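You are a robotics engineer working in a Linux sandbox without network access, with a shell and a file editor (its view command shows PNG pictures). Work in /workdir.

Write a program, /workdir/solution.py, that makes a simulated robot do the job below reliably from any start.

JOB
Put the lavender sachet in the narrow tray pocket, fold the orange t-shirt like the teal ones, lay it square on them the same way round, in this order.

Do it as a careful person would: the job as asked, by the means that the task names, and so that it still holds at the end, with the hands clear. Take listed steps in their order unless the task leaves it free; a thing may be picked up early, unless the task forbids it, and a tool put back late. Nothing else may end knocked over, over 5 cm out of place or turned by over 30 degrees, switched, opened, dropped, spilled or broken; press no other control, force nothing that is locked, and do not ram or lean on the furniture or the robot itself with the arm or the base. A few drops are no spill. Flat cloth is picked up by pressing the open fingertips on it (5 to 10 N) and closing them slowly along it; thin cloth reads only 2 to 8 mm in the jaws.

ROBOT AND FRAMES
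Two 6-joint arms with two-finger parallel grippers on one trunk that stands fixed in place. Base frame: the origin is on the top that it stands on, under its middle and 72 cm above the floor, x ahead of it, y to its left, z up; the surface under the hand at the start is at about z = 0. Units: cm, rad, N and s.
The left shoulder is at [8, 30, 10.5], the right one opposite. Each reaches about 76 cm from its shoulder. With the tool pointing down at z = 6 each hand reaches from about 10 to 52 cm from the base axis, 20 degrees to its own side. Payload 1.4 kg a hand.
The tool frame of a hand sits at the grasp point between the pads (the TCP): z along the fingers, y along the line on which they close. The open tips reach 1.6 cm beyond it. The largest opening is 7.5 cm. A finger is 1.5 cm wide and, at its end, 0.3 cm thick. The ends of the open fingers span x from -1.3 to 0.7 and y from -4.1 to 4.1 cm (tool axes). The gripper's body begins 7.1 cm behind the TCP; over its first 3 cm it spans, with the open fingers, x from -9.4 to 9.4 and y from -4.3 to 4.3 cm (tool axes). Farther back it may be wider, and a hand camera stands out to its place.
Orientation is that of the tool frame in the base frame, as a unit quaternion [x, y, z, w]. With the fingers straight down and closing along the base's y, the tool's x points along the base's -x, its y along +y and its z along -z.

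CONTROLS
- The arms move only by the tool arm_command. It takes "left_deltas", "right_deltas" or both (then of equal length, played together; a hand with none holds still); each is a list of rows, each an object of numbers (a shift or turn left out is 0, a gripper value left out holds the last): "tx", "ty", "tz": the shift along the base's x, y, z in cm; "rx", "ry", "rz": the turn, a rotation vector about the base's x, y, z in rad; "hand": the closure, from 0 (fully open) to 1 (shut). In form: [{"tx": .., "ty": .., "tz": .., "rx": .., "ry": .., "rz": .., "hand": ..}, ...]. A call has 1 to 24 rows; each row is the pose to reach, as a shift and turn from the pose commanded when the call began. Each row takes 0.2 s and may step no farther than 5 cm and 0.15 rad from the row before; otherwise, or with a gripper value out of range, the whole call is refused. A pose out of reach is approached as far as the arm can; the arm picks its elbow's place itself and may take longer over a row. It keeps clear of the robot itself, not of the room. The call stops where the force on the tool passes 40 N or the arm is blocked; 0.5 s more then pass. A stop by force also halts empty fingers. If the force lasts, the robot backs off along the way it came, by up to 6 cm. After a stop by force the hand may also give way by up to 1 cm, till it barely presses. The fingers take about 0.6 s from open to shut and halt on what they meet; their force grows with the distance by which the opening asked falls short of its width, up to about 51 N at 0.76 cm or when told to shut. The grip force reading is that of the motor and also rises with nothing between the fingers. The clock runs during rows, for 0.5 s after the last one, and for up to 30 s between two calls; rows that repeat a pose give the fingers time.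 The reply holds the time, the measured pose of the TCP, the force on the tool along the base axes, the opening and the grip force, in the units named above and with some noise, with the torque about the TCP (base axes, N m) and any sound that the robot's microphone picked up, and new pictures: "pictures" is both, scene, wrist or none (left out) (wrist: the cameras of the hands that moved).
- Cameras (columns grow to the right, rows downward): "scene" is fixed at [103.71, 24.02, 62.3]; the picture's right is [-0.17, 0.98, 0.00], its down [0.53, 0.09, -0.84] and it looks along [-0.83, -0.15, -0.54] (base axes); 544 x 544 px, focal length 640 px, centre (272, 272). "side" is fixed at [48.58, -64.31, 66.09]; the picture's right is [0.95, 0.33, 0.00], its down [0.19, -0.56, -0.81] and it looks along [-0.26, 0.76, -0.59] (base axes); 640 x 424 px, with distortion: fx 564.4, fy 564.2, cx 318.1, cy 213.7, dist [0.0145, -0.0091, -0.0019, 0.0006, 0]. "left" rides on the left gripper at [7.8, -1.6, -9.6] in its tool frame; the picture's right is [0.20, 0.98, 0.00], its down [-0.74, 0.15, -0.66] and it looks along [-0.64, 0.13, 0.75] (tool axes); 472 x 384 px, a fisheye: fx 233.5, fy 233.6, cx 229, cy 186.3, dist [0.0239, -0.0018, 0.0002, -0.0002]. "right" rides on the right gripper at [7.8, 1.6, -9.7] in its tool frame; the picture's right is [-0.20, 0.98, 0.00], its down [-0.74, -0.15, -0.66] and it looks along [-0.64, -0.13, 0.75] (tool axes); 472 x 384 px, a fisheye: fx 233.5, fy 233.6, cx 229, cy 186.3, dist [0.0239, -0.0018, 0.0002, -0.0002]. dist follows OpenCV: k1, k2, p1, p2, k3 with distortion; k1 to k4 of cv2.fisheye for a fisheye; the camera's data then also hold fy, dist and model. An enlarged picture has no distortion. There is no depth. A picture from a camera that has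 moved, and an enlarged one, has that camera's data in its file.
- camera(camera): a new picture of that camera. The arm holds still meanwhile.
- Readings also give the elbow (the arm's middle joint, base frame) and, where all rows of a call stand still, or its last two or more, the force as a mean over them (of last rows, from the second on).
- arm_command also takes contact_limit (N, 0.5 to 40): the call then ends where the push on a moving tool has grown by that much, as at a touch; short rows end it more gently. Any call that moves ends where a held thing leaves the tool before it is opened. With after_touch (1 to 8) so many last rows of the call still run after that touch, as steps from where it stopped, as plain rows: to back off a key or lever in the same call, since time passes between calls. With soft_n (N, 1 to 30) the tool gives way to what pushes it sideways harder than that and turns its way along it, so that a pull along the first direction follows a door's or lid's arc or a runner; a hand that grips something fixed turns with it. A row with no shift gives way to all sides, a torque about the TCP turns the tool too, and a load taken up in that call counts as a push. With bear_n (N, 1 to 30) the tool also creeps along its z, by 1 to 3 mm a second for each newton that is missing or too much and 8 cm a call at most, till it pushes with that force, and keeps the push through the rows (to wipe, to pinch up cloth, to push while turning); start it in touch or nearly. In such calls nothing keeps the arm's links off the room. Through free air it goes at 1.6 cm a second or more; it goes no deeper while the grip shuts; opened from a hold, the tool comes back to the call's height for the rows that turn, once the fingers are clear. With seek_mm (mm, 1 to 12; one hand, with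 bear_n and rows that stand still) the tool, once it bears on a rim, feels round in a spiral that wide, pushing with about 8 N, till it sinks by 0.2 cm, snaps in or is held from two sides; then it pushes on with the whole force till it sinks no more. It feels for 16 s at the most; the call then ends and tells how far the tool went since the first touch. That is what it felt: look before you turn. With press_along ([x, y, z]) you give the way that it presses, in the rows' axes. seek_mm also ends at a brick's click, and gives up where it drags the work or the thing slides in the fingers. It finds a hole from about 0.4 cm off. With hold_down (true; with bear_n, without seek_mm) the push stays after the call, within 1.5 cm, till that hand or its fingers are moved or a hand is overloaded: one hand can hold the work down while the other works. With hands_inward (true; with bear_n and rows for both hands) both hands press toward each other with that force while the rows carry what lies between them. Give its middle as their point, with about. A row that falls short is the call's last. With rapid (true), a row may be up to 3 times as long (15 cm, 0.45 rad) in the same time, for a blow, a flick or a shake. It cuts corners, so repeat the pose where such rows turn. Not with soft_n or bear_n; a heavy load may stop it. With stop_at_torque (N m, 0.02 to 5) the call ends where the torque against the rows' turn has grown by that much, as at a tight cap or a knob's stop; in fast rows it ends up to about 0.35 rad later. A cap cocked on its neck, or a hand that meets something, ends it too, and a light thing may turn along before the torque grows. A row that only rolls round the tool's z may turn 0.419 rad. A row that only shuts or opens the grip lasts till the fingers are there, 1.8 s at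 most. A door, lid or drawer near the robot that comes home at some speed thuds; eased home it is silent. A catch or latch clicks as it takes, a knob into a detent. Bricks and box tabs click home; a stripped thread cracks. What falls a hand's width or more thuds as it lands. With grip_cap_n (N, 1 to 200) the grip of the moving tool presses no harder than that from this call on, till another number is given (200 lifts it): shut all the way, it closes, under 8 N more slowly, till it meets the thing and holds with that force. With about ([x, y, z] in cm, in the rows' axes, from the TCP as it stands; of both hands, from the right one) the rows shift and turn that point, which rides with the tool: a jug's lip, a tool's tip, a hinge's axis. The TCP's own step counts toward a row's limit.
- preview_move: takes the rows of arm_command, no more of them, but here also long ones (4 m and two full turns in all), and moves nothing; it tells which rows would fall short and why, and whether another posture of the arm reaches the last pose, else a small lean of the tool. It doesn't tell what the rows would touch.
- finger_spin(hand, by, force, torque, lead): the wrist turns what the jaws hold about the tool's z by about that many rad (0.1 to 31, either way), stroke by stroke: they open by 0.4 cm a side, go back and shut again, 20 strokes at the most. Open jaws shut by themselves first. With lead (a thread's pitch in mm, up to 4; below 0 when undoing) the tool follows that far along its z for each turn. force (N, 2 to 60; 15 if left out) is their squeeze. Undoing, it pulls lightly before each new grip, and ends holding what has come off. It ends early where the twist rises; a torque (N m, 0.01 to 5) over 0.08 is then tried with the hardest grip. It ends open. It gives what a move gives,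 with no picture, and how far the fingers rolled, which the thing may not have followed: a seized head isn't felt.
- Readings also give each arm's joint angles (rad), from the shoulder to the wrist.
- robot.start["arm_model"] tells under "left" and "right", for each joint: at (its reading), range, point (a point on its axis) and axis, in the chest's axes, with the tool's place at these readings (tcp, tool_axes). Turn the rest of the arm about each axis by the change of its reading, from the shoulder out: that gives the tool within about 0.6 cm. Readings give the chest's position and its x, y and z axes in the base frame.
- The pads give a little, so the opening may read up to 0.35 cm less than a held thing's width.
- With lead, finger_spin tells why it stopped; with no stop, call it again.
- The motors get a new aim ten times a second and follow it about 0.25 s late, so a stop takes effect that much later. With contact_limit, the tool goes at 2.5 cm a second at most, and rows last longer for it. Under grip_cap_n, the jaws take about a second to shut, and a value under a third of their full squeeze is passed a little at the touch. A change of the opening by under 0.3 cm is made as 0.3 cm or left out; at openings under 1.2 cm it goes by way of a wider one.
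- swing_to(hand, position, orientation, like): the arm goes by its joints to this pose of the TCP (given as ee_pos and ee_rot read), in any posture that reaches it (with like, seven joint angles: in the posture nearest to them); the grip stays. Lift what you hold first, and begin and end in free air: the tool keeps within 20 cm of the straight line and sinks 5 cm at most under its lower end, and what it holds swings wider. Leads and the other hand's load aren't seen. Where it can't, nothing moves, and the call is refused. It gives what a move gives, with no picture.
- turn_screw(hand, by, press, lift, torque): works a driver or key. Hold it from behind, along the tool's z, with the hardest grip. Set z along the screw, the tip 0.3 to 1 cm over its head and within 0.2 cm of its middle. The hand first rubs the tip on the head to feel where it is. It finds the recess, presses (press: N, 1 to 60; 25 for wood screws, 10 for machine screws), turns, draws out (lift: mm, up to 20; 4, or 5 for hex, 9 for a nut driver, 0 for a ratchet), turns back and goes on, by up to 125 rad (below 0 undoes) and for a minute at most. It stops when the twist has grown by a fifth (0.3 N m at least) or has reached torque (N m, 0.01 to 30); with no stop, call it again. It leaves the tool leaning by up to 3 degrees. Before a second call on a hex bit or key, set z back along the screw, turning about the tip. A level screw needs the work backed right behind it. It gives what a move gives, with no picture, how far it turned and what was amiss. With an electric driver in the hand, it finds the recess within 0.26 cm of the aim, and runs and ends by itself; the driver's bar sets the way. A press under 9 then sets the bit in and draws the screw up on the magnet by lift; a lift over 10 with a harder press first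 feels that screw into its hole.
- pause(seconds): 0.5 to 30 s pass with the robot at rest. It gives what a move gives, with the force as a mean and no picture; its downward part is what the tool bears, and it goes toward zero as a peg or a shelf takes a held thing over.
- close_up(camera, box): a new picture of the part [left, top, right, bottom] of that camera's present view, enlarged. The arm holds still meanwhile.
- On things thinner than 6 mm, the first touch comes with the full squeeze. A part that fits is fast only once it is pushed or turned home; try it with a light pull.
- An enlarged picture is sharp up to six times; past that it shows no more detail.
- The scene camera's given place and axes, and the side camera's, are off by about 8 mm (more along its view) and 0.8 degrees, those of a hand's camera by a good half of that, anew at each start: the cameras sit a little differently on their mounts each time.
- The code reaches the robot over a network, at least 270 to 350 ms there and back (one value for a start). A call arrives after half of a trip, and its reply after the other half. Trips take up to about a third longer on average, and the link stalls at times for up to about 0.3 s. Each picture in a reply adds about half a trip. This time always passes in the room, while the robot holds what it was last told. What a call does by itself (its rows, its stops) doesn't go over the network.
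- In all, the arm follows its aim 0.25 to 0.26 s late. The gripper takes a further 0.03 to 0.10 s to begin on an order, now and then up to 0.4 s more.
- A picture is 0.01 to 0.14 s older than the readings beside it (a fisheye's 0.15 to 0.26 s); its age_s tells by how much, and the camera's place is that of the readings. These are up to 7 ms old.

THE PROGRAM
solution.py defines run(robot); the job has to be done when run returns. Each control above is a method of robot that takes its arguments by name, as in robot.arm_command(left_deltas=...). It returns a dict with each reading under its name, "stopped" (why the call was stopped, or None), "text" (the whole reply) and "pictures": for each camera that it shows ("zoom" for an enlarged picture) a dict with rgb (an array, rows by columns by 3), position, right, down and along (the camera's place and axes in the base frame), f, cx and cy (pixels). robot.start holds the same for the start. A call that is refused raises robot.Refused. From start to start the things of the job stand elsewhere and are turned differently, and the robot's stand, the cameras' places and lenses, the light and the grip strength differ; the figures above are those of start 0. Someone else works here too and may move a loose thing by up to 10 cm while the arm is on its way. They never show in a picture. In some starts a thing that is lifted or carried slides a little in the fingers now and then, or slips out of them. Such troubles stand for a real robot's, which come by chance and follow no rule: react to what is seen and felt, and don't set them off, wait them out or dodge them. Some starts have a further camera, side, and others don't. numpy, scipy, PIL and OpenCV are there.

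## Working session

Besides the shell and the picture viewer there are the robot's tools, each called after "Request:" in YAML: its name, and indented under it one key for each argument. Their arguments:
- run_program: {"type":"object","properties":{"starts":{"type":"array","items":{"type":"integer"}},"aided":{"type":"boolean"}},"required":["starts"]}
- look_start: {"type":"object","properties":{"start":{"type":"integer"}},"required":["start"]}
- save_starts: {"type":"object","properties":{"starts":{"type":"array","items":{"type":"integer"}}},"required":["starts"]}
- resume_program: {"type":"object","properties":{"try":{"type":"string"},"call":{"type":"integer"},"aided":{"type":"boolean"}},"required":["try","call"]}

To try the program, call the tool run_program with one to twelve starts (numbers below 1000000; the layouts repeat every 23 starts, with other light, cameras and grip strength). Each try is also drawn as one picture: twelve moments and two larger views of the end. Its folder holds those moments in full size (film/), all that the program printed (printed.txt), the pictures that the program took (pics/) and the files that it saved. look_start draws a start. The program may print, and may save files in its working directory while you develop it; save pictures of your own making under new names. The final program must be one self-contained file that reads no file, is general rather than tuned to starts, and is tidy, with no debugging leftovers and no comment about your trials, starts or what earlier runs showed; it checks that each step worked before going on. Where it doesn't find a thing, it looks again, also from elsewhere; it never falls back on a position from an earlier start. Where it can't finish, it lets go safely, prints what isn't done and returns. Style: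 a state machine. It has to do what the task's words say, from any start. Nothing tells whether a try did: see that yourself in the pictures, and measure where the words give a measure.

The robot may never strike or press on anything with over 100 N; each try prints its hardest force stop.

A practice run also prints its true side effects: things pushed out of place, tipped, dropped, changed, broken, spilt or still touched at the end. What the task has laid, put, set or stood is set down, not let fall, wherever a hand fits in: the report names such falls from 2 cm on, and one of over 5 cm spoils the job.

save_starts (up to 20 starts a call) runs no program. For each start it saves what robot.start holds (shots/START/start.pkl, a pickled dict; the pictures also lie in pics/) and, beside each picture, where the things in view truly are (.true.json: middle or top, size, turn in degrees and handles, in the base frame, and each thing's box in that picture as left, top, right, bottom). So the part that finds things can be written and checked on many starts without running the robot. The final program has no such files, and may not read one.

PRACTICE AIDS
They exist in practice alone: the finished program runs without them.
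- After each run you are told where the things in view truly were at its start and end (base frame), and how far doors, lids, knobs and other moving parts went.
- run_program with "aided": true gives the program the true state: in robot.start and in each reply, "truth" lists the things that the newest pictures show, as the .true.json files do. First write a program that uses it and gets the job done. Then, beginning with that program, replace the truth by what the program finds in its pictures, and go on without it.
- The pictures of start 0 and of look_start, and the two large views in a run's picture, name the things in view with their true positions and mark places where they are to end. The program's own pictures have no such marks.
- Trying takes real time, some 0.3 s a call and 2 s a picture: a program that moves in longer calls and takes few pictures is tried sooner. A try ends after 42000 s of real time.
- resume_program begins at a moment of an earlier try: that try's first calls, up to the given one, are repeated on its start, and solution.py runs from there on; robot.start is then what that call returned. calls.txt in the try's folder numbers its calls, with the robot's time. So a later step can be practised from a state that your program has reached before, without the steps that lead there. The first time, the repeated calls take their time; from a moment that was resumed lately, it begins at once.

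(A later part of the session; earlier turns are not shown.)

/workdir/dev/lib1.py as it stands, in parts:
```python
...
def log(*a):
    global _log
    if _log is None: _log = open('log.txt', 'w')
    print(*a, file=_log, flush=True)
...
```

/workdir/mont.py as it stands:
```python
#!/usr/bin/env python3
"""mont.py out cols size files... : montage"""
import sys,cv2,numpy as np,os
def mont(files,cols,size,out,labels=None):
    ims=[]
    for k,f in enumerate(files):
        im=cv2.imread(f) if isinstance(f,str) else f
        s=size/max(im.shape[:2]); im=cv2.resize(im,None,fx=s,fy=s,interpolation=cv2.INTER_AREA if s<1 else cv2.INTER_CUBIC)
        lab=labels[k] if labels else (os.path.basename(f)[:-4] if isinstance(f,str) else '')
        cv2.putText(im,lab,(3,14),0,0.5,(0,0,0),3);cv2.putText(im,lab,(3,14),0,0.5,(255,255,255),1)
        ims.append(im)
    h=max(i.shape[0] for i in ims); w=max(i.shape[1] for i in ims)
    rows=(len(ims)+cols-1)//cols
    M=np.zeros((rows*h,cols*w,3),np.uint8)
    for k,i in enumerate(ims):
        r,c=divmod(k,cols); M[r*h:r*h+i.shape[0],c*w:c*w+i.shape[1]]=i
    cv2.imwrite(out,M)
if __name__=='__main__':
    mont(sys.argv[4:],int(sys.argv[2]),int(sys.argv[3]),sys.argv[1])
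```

```bash
cd /workdir && ls runs/010_start5/pics | grep png | tr '\n' ' '; grep -v TRUTH runs/010_start5/log.txt | cut -c1-200; grep -h -E "TRUTH (flat|hemhang)" runs/010_start{3,5,10,14}/log.txt | cut -c1-420
```

```text
000_left.png 000_right.png 000_scene.png 000_side.png 001_left.png 001_scene.png 006_scene.png 007_left.png 010_scene.png 011_zoom.png 012_right.png 015_scene.png 017_left.png 017_right.png 017_scene.png 018_zoom.png 019_left.png 019_right.png 022_scene.png 024_left.png 024_right.png 024_scene.png 025_zoom.png 026_left.png 026_right.png 030_left.png 030_scene.png 031_zoom.png 033_right.png 033_scene.png 034_zoom.png 035_right.png 039_right.png 039_scene.png 040_zoom.png 041_left.png 041_right.png 045_left.png 045_right.png 045_scene.png 046_zoom.png 047_left.png 048_left.png 048_scene.png 049_scene.png 050_scene.png 051_left.png 051_scene.png 052_zoom.png variant hem fold sleevesfirst anchored 0
[3.0 real 10] l cmd[53.4  8.  10. ] at[53.39, 8.26, 10.46] Fz2.6 w7.49 
[5.2 real 5] l cmd[53.4  8.   2.4] at[53.36, 8.28, 2.59] Fz4.0 w7.49 
[8.4 real 8] l cmd[53.4  8.   2.4] at[53.37, 8.14, 2.64] Fz1.5 w4.19 
[11.9 real 12] l cmd[49.7 25.5  2.9] at[49.58, 25.63, 3.55] Fz3.5 w4.16 
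[16.2 real 12] l cmd[27.  11.7 22. ] at[27.41, 11.44, 22.06] Fz4.3 w4.86 
pinch left [ 32.8 -15.4] closing -66 yaw 7 lean 0.5 shift [0. 0.]
[18.6 real 6] l cmd[ 32.8 -15.4  13. ] at[32.88, -15.23, 13.15] Fz-5.1 w3.97 
[22.6 real 127] l cmd[ 32.8 -15.4   0.7] at[33.13, -15.87, 2.27] Fz4.4 w0.19 
[25.9 real 86] l cmd[33.   5.7 30. ] at[33.27, 5.58, 29.43] Fz-7.5 w0.19 
pinch right [ 25.7 -15.3] closing 62 yaw -28 lean 0 shift [0. 0.]
[28.4 real 32] r cmd[ 25.7 -15.3   9. ] at[25.79, -15.34, 9.0] Fz3.2 w4.0 
[33.1 real 86] r cmd[ 25.7 -15.3   0.7] at[26.32, -14.32, 1.89] Fz9.2 w0.29 
[36.4 real 66] l cmd[24.  11.7 40. ] at[24.2, 11.53, 39.33] Fz-2.3 w0.19 r cmd[ 24.  -30.3  40. ] at[24.25, -30.0, 39.61] Fz-5.8 w0.29 
[40.0 real 82] l cmd[56.  11.7  3.5] at[55.39, 11.52, 3.79] Fz-3.1 w0.19 r cmd[ 56.  -30.3   3.5] at[55.61, -30.29, 3.29] Fz-2.3 w0.29 
[44.5 real 94] l cmd[27.  11.7 22. ] at[27.45, 11.57, 21.99] Fz5.8 w2.82 r cmd[ 27.  -30.3  22. ] at[27.42, -30.3, 21.95] Fz3.1 w2.78 
pinch left [31.2  8. ] closing 63 yaw -27 lean 0 shift [0. 0.]
pinch right [ 29.5 -18.8] closing 109 yaw 19 lean 0 shift [0. 0.]
[47.1 real 7] l cmd[31.2  8.   9. ] at[30.73, 8.4, 9.03] Fz-1.5 w3.97 r cmd[ 29.5 -18.8   9. ] at[29.29, -19.16, 9.12] Fz-0.2 w4.0 
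[51.9 real 101] l cmd[31.2  8.   0.7] at[31.27, 7.63, 1.84] Fz7.1 w0.26 r cmd[ 29.5 -18.8   0.7] at[29.51, -18.31, 1.79] Fz8.3 w0.38 
[56.3 real 124] l cmd[58.   4.7 50. ] at[57.7, 4.33, 49.24] Fz-6.2 w0.26 r cmd[ 58.  -23.3  50. ] at[57.61, -22.88, 49.95] Fz-1.2 w0.38 
[60.8 real 155] l cmd[17.7  4.7  3. ] at[18.16, 3.83, 3.07] Fz0.2 w0.26 r cmd[ 17.7 -23.3   3. ] at[17.98, -23.08, 3.09] Fz0.8 w0.38 
[64.3 real 58] l cmd[27.  11.7 22. ] at[27.06, 11.58, 21.44] Fz-4.3 w2.85 r cmd[ 27.  -30.3  22. ] at[26.73, -30.31, 21.81] Fz-4.1 w2.78 
pinch left [46.1  3.4] closing -93 yaw -3 lean 0.2 shift [0. 0.]
pinch right [ 49.6 -25.5] closing 87 yaw -3 lean 0 shift [0. 0.]
[67.9 real 7] l cmd[46.1  3.4  9. ] at[45.93, 3.09, 9.24] Fz-4.1 w4.1 r cmd[ 49.6 -25.5   9. ] at[49.54, -25.77, 9.13] Fz-3.5 w4.03 
[72.1 real 75] l cmd[46.1  3.4  0.7] at[46.25, 2.99, 2.19] Fz0.9 w0.77 r cmd[ 49.6 -25.5   0.7] at[49.57, -25.64, 2.09] Fz1.5 w0.83 ['stopped in row 10 (right hand): the held thing left the tool; the 
[74.2 real 89] l cmd[45.7 -5.3  3.3] at[45.86, -5.28, 4.15] Fz1.6 w0.29 
[77.6 real 124] l cmd[27.  11.7 22. ] at[27.5, 11.61, 21.79] Fz4.8 w2.82 
[80.5 real 83] r cmd[ 50.  -16.9   3.3] at[49.79, -16.96, 3.47] Fz-2.2 w0.38 
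[83.9 real 81] r cmd[ 27.  -30.3  22. ] at[27.42, -30.5, 22.04] Fz3.4 w2.78 
pinch right [ 18.8 -25. ] closing 87 yaw -3 lean 0.1 shift [0. 0.]
[86.4 real 6] r cmd[ 18.8 -25.    9. ] at[18.75, -25.06, 9.18] Fz0.8 w4.03 
[90.6 real 83] r cmd[ 18.8 -25.    0.7] at[19.07, -23.75, 1.92] Fz15.6 w0.32 
[92.9 real 53] r cmd[ 19.3 -14.3   3. ] at[19.27, -14.43, 2.99] Fz0.8 w0.32 
[95.9 real 44] r cmd[ 27.  -30.3  22. ] at[26.81, -30.42, 21.89] Fz-5.7 w2.78 
strip 0.21954280979610918 41.658293012287224 41.438750202491114 [ 0.3  0.1 41.7 39.4] [10.8 -9.6 -8.9  9.5]
pinch left [18.8 -1.4] closing -93 yaw -3 lean 0 shift [0. 0.]
pinch right [ 18.  -17.8] closing 87 yaw -3 lean 0 shift [0. 0.]
[98.6 real 6] l cmd[18.8 -1.4  9. ] at[19.24, -1.29, 9.44] Fz1.6 w4.54 r cmd[ 18.  -17.8   9. ] at[18.21, -17.9, 9.29] Fz3.2 w4.48 
[107.9 real 233] l cmd[18.8 -1.4  0.7] at[19.05, -1.53, 1.89] Fz7.6 w0.32 r cmd[ 18.  -17.8   0.7] at[18.21, -17.29, 1.98] Fz17.0 w0.8 
[112.7 real 220] l cmd[56.4 -3.3  4.3] at[56.01, -3.08, 4.71] Fz1.0 w0.32 r cmd[ 55.5 -19.7   4.3] at[55.15, -19.84, 4.4] Fz-1.0 w0.38 
[117.1 real 166] l cmd[27.  11.7 22. ] at[27.4, 11.42, 21.95] Fz2.7 w2.82 r cmd[ 27.  -30.3  22. ] at[27.68, -30.03, 21.85] Fz2.1 w2.82 
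pinch left [ 44.  -10.3] closing -7 yaw -97 lean 0.6 shift [0. 0.]
[121.7 real 10] l cmd[ 44.  -10.3   9. ] at[44.0, -9.83, 8.95] Fz-2.6 w5.6 
[127.0 real 175] l cmd[ 44.  -10.3   0.6] at[44.68, -10.92, 2.24] Fz2.1 w0.35 
[133.0 real 155] l cmd[28.7 26.3 25.3] at[28.8, 25.84, 24.95] Fz3.8 w0.35 
[136.8 real 70] l cmd[40.1 25.9  8.3] at[40.09, 25.8, 8.72] Fz0.2 w0.35 
[141.0 real 71] l cmd[27.   0.7 25. ] at[26.98, 1.04, 25.0] Fz-5.2 w3.55 
PILE [{"name": "folded teal t-shirt", "centre": [33.4, 26.1, 3.7], "size": [18.9, 22.9, 2.1], "yaw": 88.0, "tilt": 0, "foot_top_z": [2.7, 4.8]}, {"name": "folded teal t-shirt", "centre": [33.2, 26.7, 
TRUTH hemhang 62.6 {"name": "orange t-shirt", "centre": [61.5, -5.3, 32.2], "corners": [[58.1, 12.3, 21.5], [62.7, -23.0, 19.6], [65.9, -23.0, 19.3], [64.5, 10.7, 18.0]], "top_z": 51.5, "own_corners": [[59.4, -18.3, 46.2], [58.7, 8.1, 47.5], [58.0, 10.6, 20.9], [61.8, -21.0, 19.8]], "lies_open": 0.14, "neck": [60.4, -5.4, 13.2]}
TRUTH flat 70.0 {"name": "orange t-shirt", "centre": [36.8, -5.8, 0.7], "corners": [[14.5, 10.2, 0.7], [14.1, -20.9, 0.9], [50.9, -23.7, 1.2], [51.2, 11.4, 1.8]], "top_z": 5.1, "own_corners": [[14.1, -20.9, 0.9], [14.5, 10.2, 0.7], [45.5, 9.9, 1.0], [48.0, -20.9, 0.1]], "lies_open": 0.9, "neck": [56.6, -5.4, 0.2]}
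TRUTH hemhang 56.3 {"name": "orange t-shirt", "centre": [61.0, -11.2, 32.4], "corners": [[55.4, 3.8, 20.0], [62.7, -28.6, 21.2], [66.2, -28.3, 20.7], [62.7, 5.1, 17.6]], "top_z": 51.9, "own_corners": [[58.6, -22.4, 47.8], [58.2, 3.7, 48.0], [56.3, 3.8, 18.9], [61.7, -25.5, 20.7]], "lies_open": 0.15, "neck": [61.1, -12.2, 14.0]}
TRUTH flat 64.3 {"name": "orange t-shirt", "centre": [38.7, -11.2, 0.5], "corners": [[16.0, -24.6, 0.5], [52.3, -30.4, 2.3], [53.4, 6.3, 0.8], [16.5, 4.9, 0.6]], "top_z": 2.8, "own_corners": [[16.6, -23.9, 0.8], [16.5, 4.9, 0.6], [47.2, 4.5, 0.1], [50.5, -26.7, 0.1]], "lies_open": 0.9, "neck": [58.3, -11.6, 0.2]}
TRUTH hemhang 67.4 {"name": "orange t-shirt", "centre": [60.8, -12.3, 36.3], "corners": [[57.8, 5.5, 23.8], [58.6, -30.3, 26.5], [64.5, -27.7, 24.6], [64.2, 3.0, 23.8]], "top_z": 52.9, "own_corners": [[58.8, -21.7, 42.8], [58.9, 1.2, 48.9], [58.9, 4.4, 24.1], [59.2, -29.2, 25.7]], "lies_open": 0.16, "neck": [58.6, -13.2, 18.7]}
TRUTH flat 80.0 {"name": "orange t-shirt", "centre": [36.4, -13.3, 0.5], "corners": [[14.9, -24.8, 0.8], [49.4, -30.9, 0.6], [53.9, 0.4, 0.8], [17.1, 4.0, 1.3]], "top_z": 3.6, "own_corners": [[16.1, -22.9, 0.2], [17.8, 2.6, 0.2], [45.4, 2.1, 0.7], [41.0, -28.1, 0.1]], "lies_open": 0.87, "neck": [55.7, -15.7, 0.2]}
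TRUTH hemhang 68.6 {"name": "orange t-shirt", "centre": [60.5, -1.3, 34.0], "corners": [[57.8, 16.6, 21.4], [57.9, -19.1, 25.5], [64.7, -17.9, 24.6], [62.8, 16.3, 21.2]], "top_z": 53.3, "own_corners": [[58.3, -13.7, 48.7], [57.2, 14.0, 48.2], [59.1, 15.8, 20.7], [59.2, -18.1, 23.8]], "lies_open": 0.17, "neck": [61.3, -2.9, 15.5]}
TRUTH flat 81.4 {"name": "orange t-shirt", "centre": [35.5, -0.7, 0.6], "corners": [[14.5, 16.0, 1.0], [14.4, -15.5, 1.1], [48.7, -17.9, 1.4], [50.6, 16.4, 1.2]], "top_z": 3.1, "own_corners": [[14.4, -15.5, 1.1], [14.5, 16.0, 1.0], [44.5, 15.7, 0.1], [42.5, -17.1, 0.1]], "lies_open": 0.87, "neck": [54.6, -1.3, 0.2]}
```

```bash
cd /workdir && python3 mont.py /tmp/m.png 3 620 runs/010_start5/pics/{011_zoom,015_scene,018_zoom,022_scene,025_zoom,040_zoom}.png; python3 mont.py /tmp/m2.png 3 620 runs/010_start5/pics/{041_left,046_zoom,048_left,049_scene,050_scene,052_zoom}.png
```

```text
(no output)
```

View /tmp/m.png

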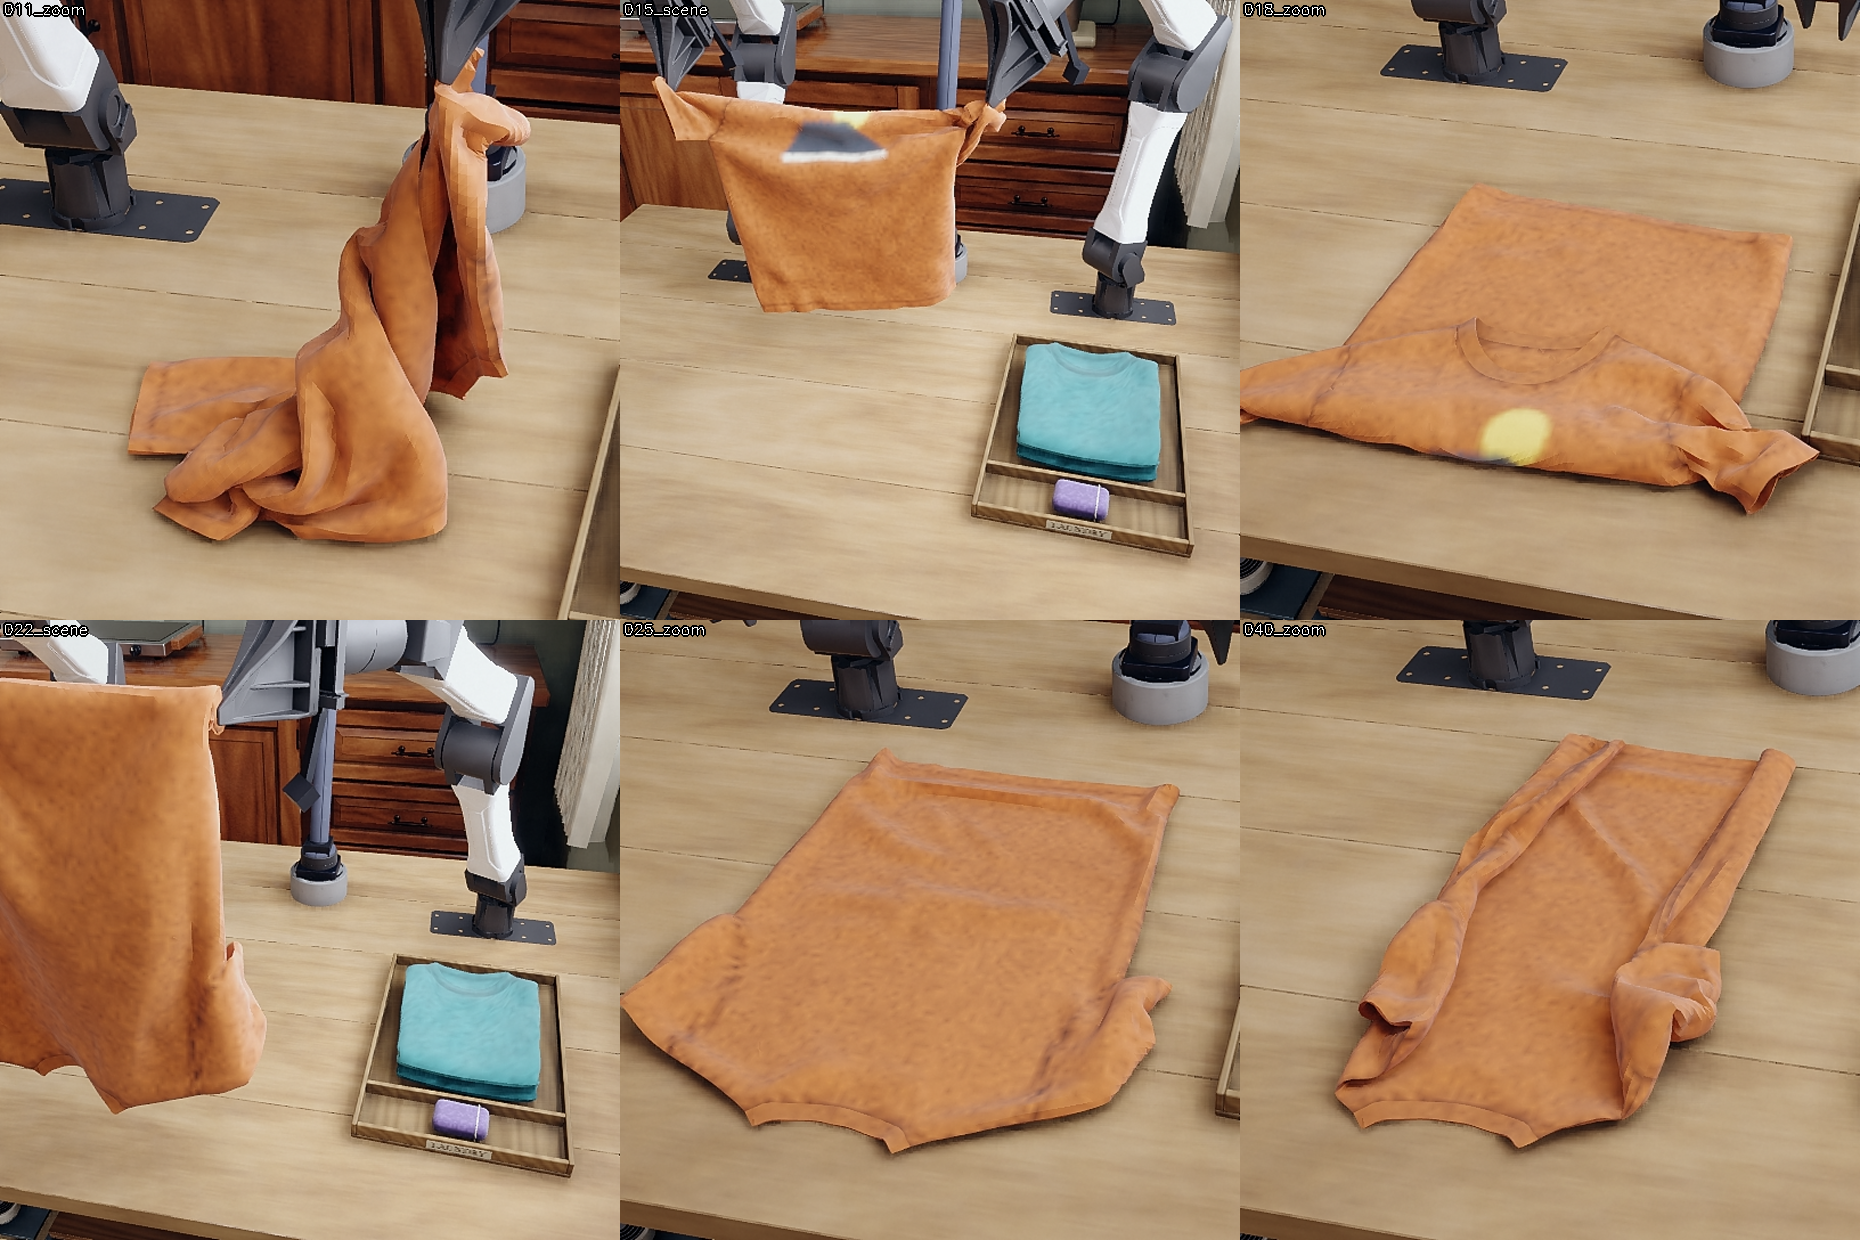

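View /tmp/m2.png

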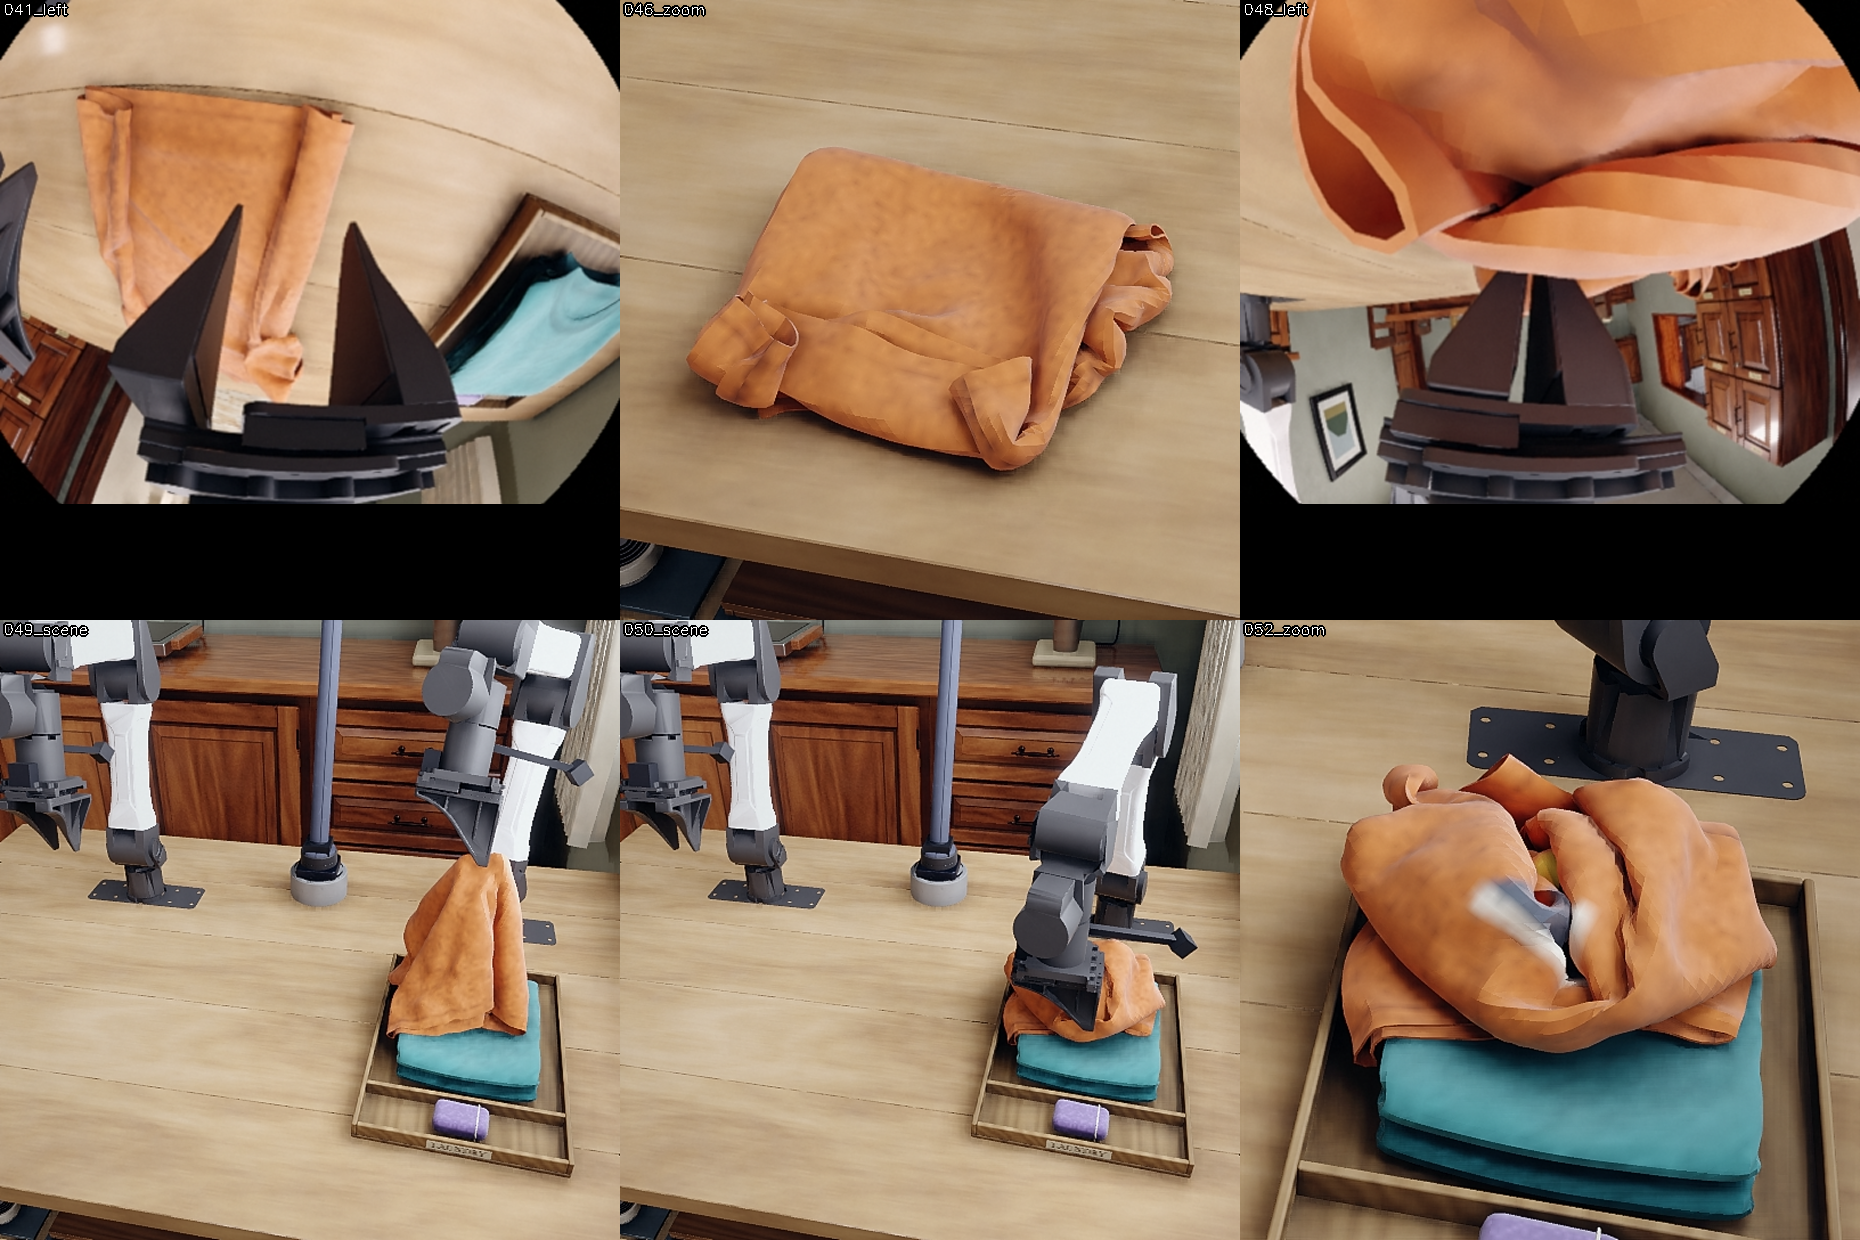

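```bash
cd /workdir && python3 - <<'E'
import json
for n in (0,3,4,5,8,10,11,12,14):
    print(n,end=' ')
    for l in open(f'runs/010_start{n}/log.txt'):
        if l.startswith('TRUTH'):
            _,tag,t,j=l.split(' ',3); j=json.loads(j); print(f"{tag}:{j['top_z']}/{j['lies_open']}",end=' ')
    print()
E
python3 mont.py /tmp/m.png 3 620 runs/010_start{3,10,14}/pics/025_zoom.png runs/010_start10/pics/043_zoom.png runs/010_start14/pics/043_zoom.png runs/010_start0/pics/039_zoom.png;  python3 mont.py /tmp/m2.png 4 470 runs/010_start{3,10,14,11}/pics/022_scene.png runs/010_start{3,10,14,5}/pics/026_left.png runs/010_start{3,10,14,5}/pics/026_right.png
```

```text
0 start:11.1/0.21 one:29.9/0.22 hang:42.6/0.15 spread:4.4/0.63 hemhang:54.2/0.14 laid:3.6/0.84 hemfoldleft:3.6/0.8 hemfoldright:3.6/0.8 sleeveleft:4.8/0.74 sleeveright:4.7/0.62 half:4.7/0.29 carry:24.1/0.17 end:12.4/0.2 
3 start:11.1/0.2 one:28.2/0.27 hang:39.9/0.19 spread:4.2/0.62 hemhang:51.5/0.14 flat:5.1/0.9 sideleft:5.0/0.9 
4 start:11.1/0.21 one:30.1/0.19 hang:41.6/0.15 spread:4.7/0.54 hemhang:53.0/0.14 laid:3.7/0.83 hemfoldleft:4.5/0.8 hemfoldright:4.5/0.81 sleeveleft:4.0/0.68 sleeveright:4.0/0.68 half:5.3/0.33 carry:38.2/0.1 
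5 start:11.1/0.21 one:29.5/0.26 hang:40.2/0.16 spread:3.5/0.67 hemhang:51.9/0.15 flat:2.8/0.9 sleeveleft:5.7/0.76 sleeveright:5.7/0.66 hemfoldright:5.6/0.61 half:6.0/0.29 carry:25.3/0.18 end:13.5/0.19 
8 start:11.1/0.2 one:29.6/0.29 hang:41.2/0.19 spread:3.7/0.63 hemhang:51.4/0.14 laid:3.5/0.89 hemfoldleft:4.2/0.84 hemfoldright:4.2/0.85 sleeveleft:4.2/0.74 sleeveright:4.3/0.61 half:5.7/0.31 carry:24.9/0.26 end:10.8/0.3 
10 start:11.1/0.21 one:29.9/0.2 hang:41.4/0.14 spread:5.6/0.59 hemhang:52.9/0.16 flat:3.6/0.87 sleeveleft:4.0/0.72 sleeveright:4.1/0.68 hemfoldleft:4.1/0.63 hemfoldright:4.1/0.61 half:6.4/0.29 
11 start:11.1/0.2 one:29.8/0.22 hang:40.9/0.17 spread:4.4/0.61 hemhang:52.3/0.14 flat:2.8/0.88 sideleft:2.8/0.88 sideright:2.8/0.88 half:4.0/0.46 carry:16.3/0.38 end:8.8/0.39 
12 start:11.1/0.2 one:30.3/0.25 hang:41.5/0.15 spread:4.8/0.62 hemhang:52.5/0.16 laid:3.3/0.83 hemfoldleft:4.2/0.82 hemfoldright:4.2/0.83 sleeveleft:4.1/0.8 sleeveright:4.0/0.67 half:6.2/0.33 carry:22.6/0.2 end:10.2/0.26 
14 start:11.1/0.21 one:29.9/0.25 hang:41.0/0.16 spread:3.9/0.66 hemhang:53.3/0.17 flat:3.1/0.87 sleeveleft:4.0/0.73 sleeveright:4.0/0.62 hemfoldleft:4.0/0.62 hemfoldright:4.2/0.57 half:6.2/0.27 carry:27.3/0.3 end:12.5/0.32 
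```

View /tmp/m.png

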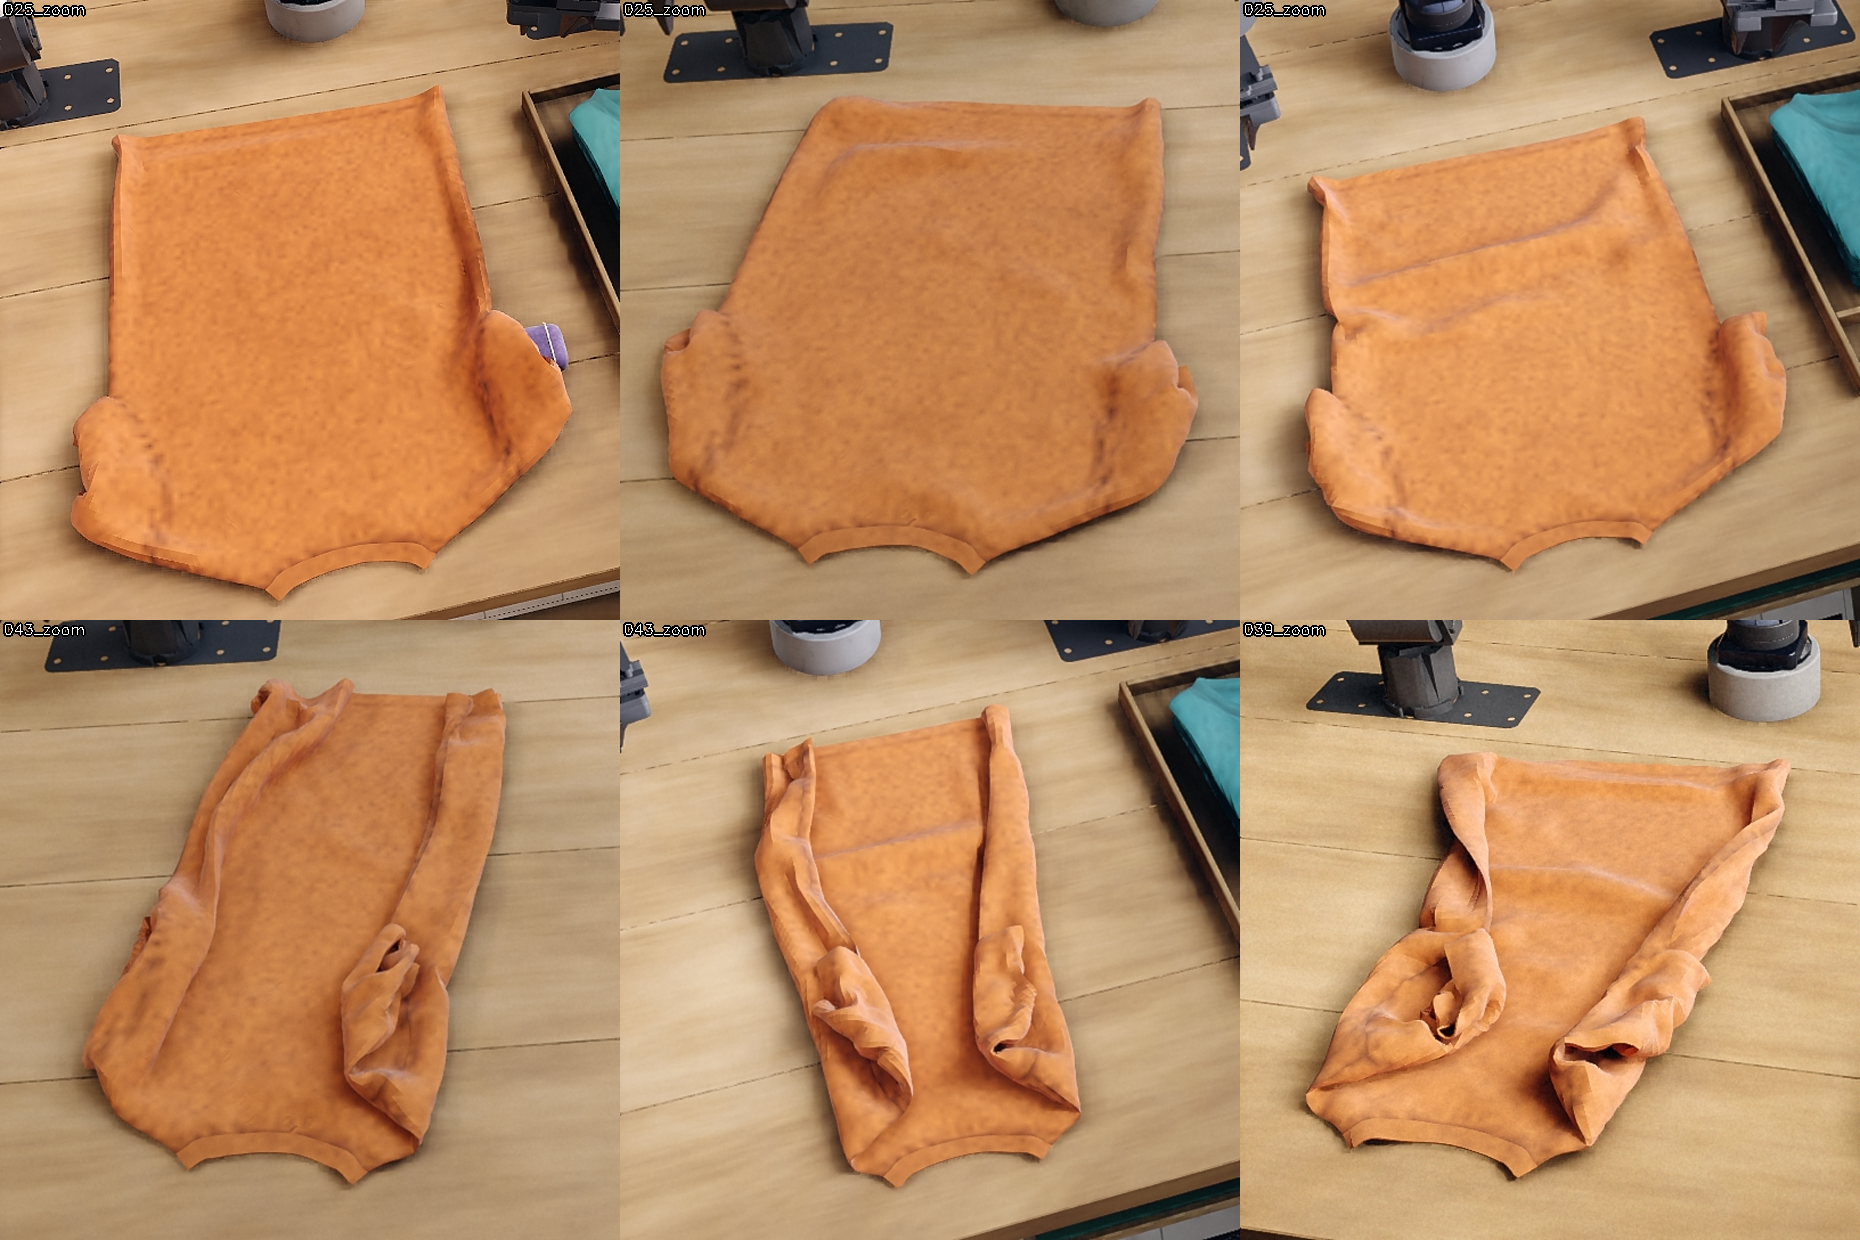

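View /tmp/m2.png

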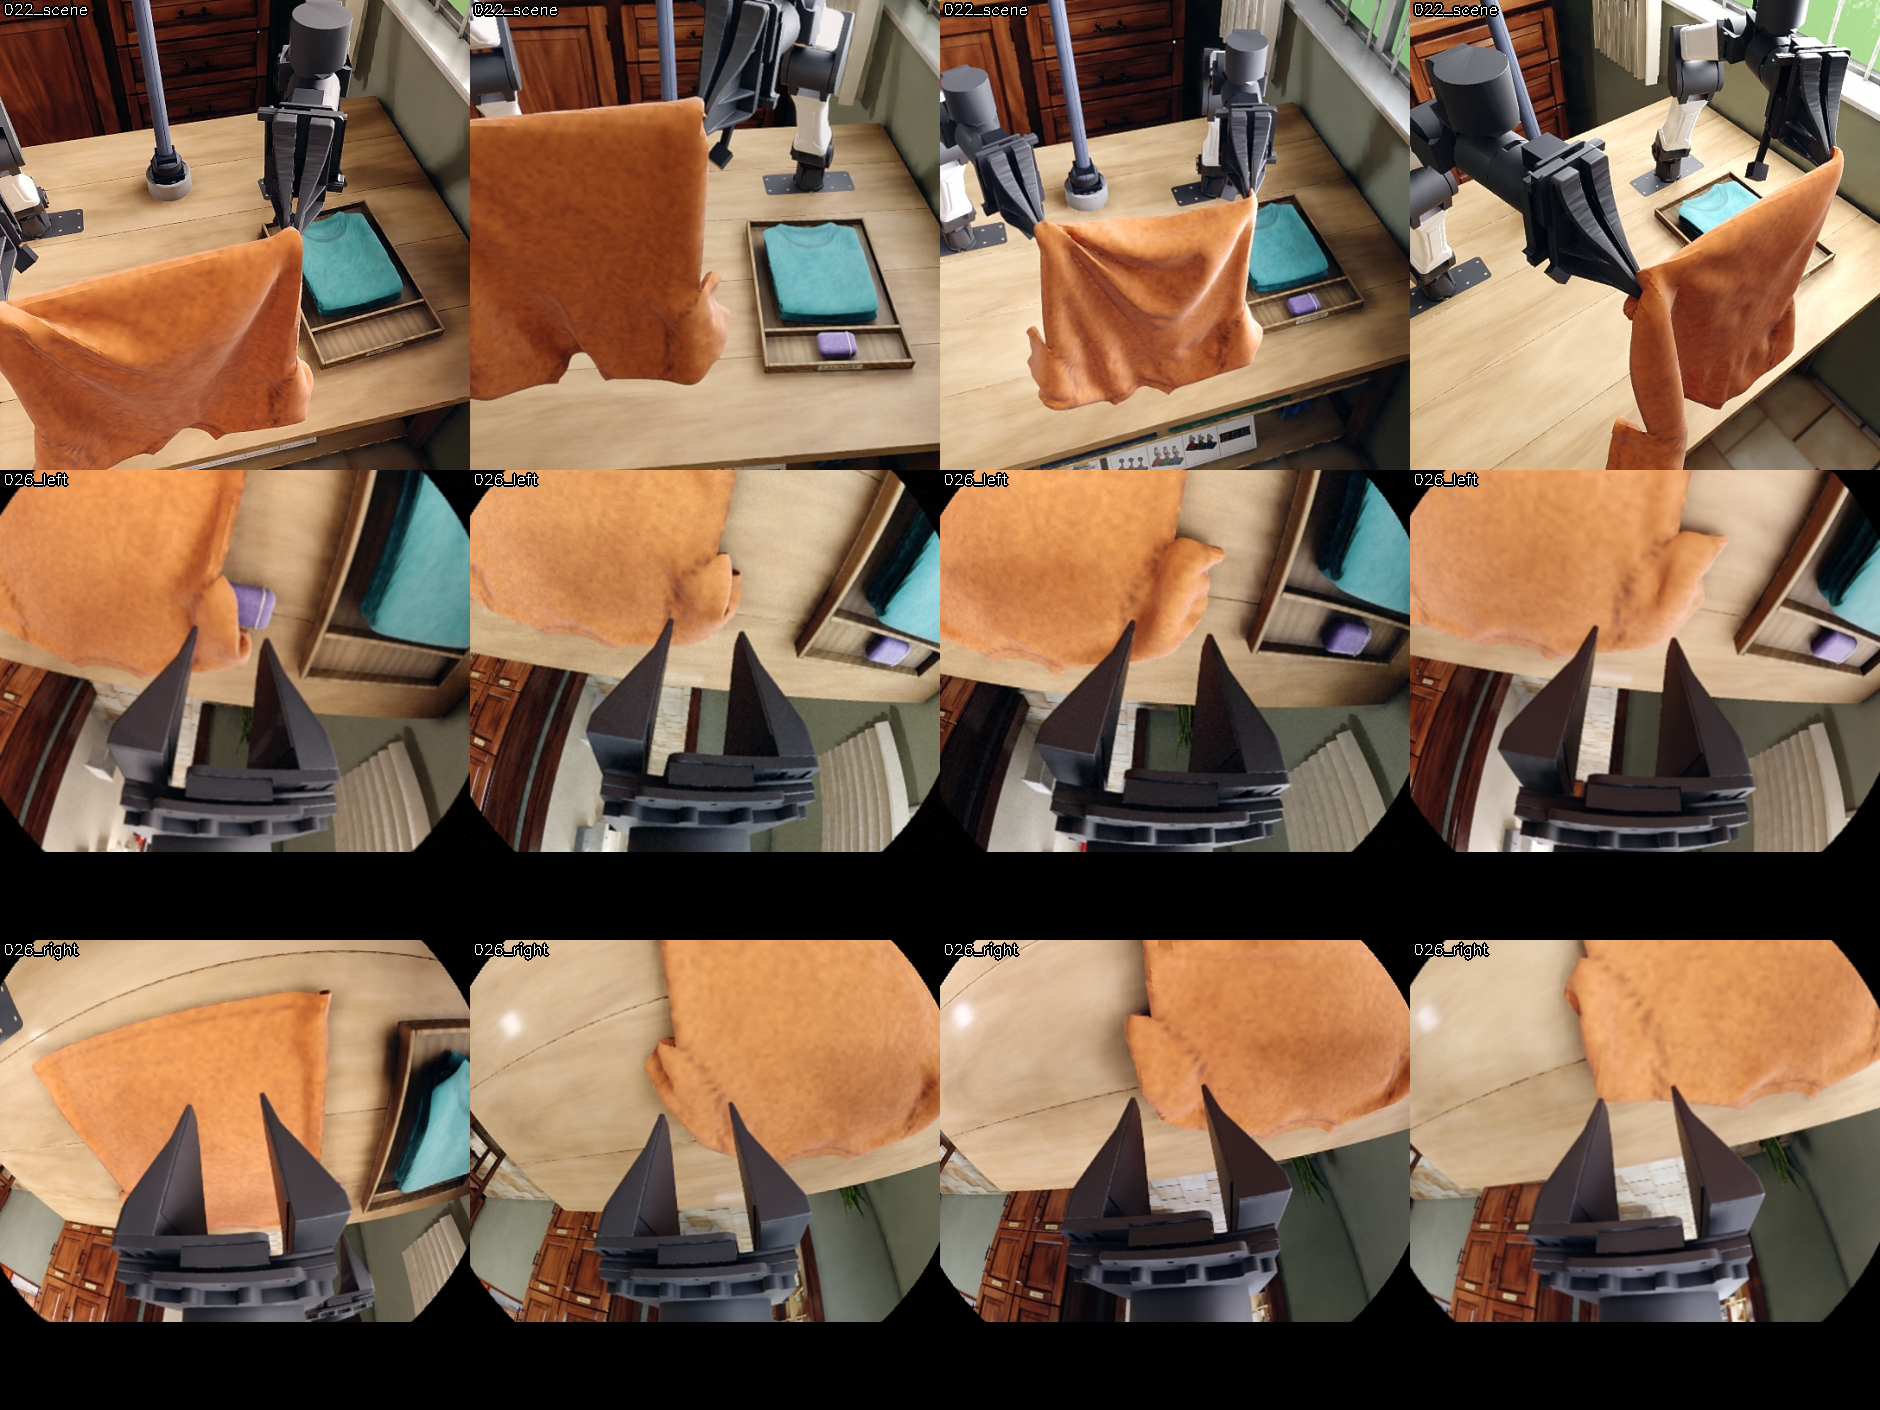

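```bash
cd /workdir && cat > dev/cam.py <<'E'
import json,numpy as np,cv2
def load(path):
    j=json.load(open(path[:-4]+'.json')); j['rgb']=cv2.imread(path)[:,:,::-1].copy(); return j
def project(c,P):
    d=np.asarray(P,float)-c['position']; x,y,z=d@np.array(c['right']),d@np.array(c['down']),d@np.array(c['along'])
    k=c.get('dist'); fy=c.get('fy',c['f'])
    if k is not None and len(k)==4:
        r=np.hypot(x,y); t=np.arctan2(r,z); s=t*(1+k[0]*t**2+k[1]*t**4+k[2]*t**6+k[3]*t**8)/np.maximum(r,1e-9); x,y=x*s,y*s
    else:
        x,y=x/z,y/z
        if k is not None:
            r2=x*x+y*y; s=1+k[0]*r2+k[1]*r2**2+k[4]*r2**3; x,y=x*s+2*k[2]*x*y+k[3]*(r2+2*x*x),y*s+k[2]*(r2+2*y*y)+2*k[3]*x*y
    return np.stack([c['cx']+c['f']*x,c['cy']+fy*y],-1)
def top(c,x0,x1,y0,y1,res=10,z=0.3):
    """top view: up = +x, left = +y"""
    X,Y=np.meshgrid(np.arange(x1,x0,-1/res),np.arange(y1,y0,-1/res),indexing='ij')
    uv=project(c,np.stack([X,Y,np.full_like(X,z)],-1)).astype(np.float32)
    return cv2.remap(c['rgb'],uv[...,0],uv[...,1],cv2.INTER_LINEAR)
E
python3 - <<'E'
import sys; sys.path.insert(0,'dev')
from cam import *
ims=[]
for n in (0,1,3,5,6,20):
    c=load(f'runs/010_start{n}/pics/007_left.png'); im=cv2.resize(c['rgb'][:,:,::-1],None,fx=1.35,fy=1.35,interpolation=cv2.INTER_CUBIC)
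    T=[json.loads(l.split(' ',3)[3]) for l in open(f'runs/010_start{n}/log.txt') if l.startswith('TRUTH start')][0]
    for i,p in enumerate(T['own_corners']+[T['neck']]):
        u=project(c,p)*1.35; cv2.circle(im,tuple(map(int,u)),4,(255,0,0),-1); cv2.putText(im,str(i),tuple(map(int,u)),0,.6,(0,0,0),2)
    cv2.putText(im,str(n),(5,25),0,.8,(255,255,255),2); ims.append(im)
cv2.imwrite('/tmp/m.png',np.vstack([np.hstack(ims[:3]),np.hstack(ims[3:])]))
E
grep -h "pinch left" runs/010_start{0,1,3,4,5,6,8,10,11,12,14,20}/log.txt | grep -n "" | head -0; for n in 0 1 3 4 5 6 8 10 11 12 14 20; do echo $n $(grep -m1 "pinch left" runs/010_start$n/log.txt) $(grep -A2 -m1 "pinch left" runs/010_start$n/log.txt | tail -1 | cut -c1-110); done
```

```text
0 pinch left [25.6 -9.4] closing -70 yaw 20 lean 0 shift [0. 0.] [22.9 real 168] l cmd[25.6 -9.4 0.7] at[25.92, -10.02, 2.2] Fz6.2 w0.3
1 pinch left [29.1 -6.9] closing 33 yaw -57 lean 0 shift [0. 0.] [26.9 real 335] l cmd[29.1 -6.9 0.7] at[29.04, -7.12, 2.33] Fz6.6 w0.47
3 pinch left [ 33.7 -12.2] closing -66 yaw 18 lean 0.3 shift [0. 0.] [25.7 real 130] l cmd[ 33.7 -12.2 0.7] at[33.88, -12.53, 2.43] Fz7.6 w0.31
4 pinch left [31.2 -9.4] closing 2 yaw -88 lean 0.1 shift [0. 0.] [32.8 real 481] l cmd[31.2 -9.4 0.7] at[31.27, -9.58, 2.04] Fz3.8 w0.86
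5 pinch left [ 32.8 -15.4] closing -66 yaw 7 lean 0.5 shift [0. 0.] [22.6 real 127] l cmd[ 32.8 -15.4 0.7] at[33.13, -15.87, 2.27] Fz4.4 w0.19
6 pinch left [28.2 -5.7] closing 16 yaw -74 lean 0 shift [0. 0.] [28.2 real 335] l cmd[28.2 -5.7 0.7] at[28.24, -5.86, 2.07] Fz3.0 w0.72
8 pinch left [ 32. -12.3] closing -71 yaw -161 lean 0 shift [0. 0.] [24.9 real 144] l cmd[ 32. -12.3 0.7] at[32.2, -12.64, 2.62] Fz4.2 w0.26
10 pinch left [ 28.5 -14.2] closing 28 yaw -62 lean 0.2 shift [0. 0.] [27.5 real 284] l cmd[ 28.5 -14.2 0.7] at[28.47, -14.5, 2.25] Fz4.0 w0.69
11 pinch left [34.8 -5.5] closing -61 yaw 29 lean 0 shift [0. 0.] [23.0 real 170] l cmd[34.8 -5.5 0.7] at[35.05, -5.85, 1.97] Fz3.4 w0.31
12 pinch left [37.5 -1.2] closing 6 yaw -84 lean 0 shift [0. 0.] [23.6 real 161] l cmd[37.5 -1.2 0.7] at[37.41, -1.28, 2.14] Fz6.4 w0.44
14 pinch left [33. -7.1] closing -81 yaw 9 lean 0 shift [0. 0.] [24.9 real 152] l cmd[33. -7.1 0.7] at[33.11, -7.54, 2.03] Fz3.1 w0.32
20 pinch left [29.9 -2.8] closing 34 yaw -56 lean 0 shift [0. 0.] [26.1 real 165] l cmd[29.9 -2.8 0.7] at[29.83, -3.16, 2.17] Fz5.3 w0.27
```

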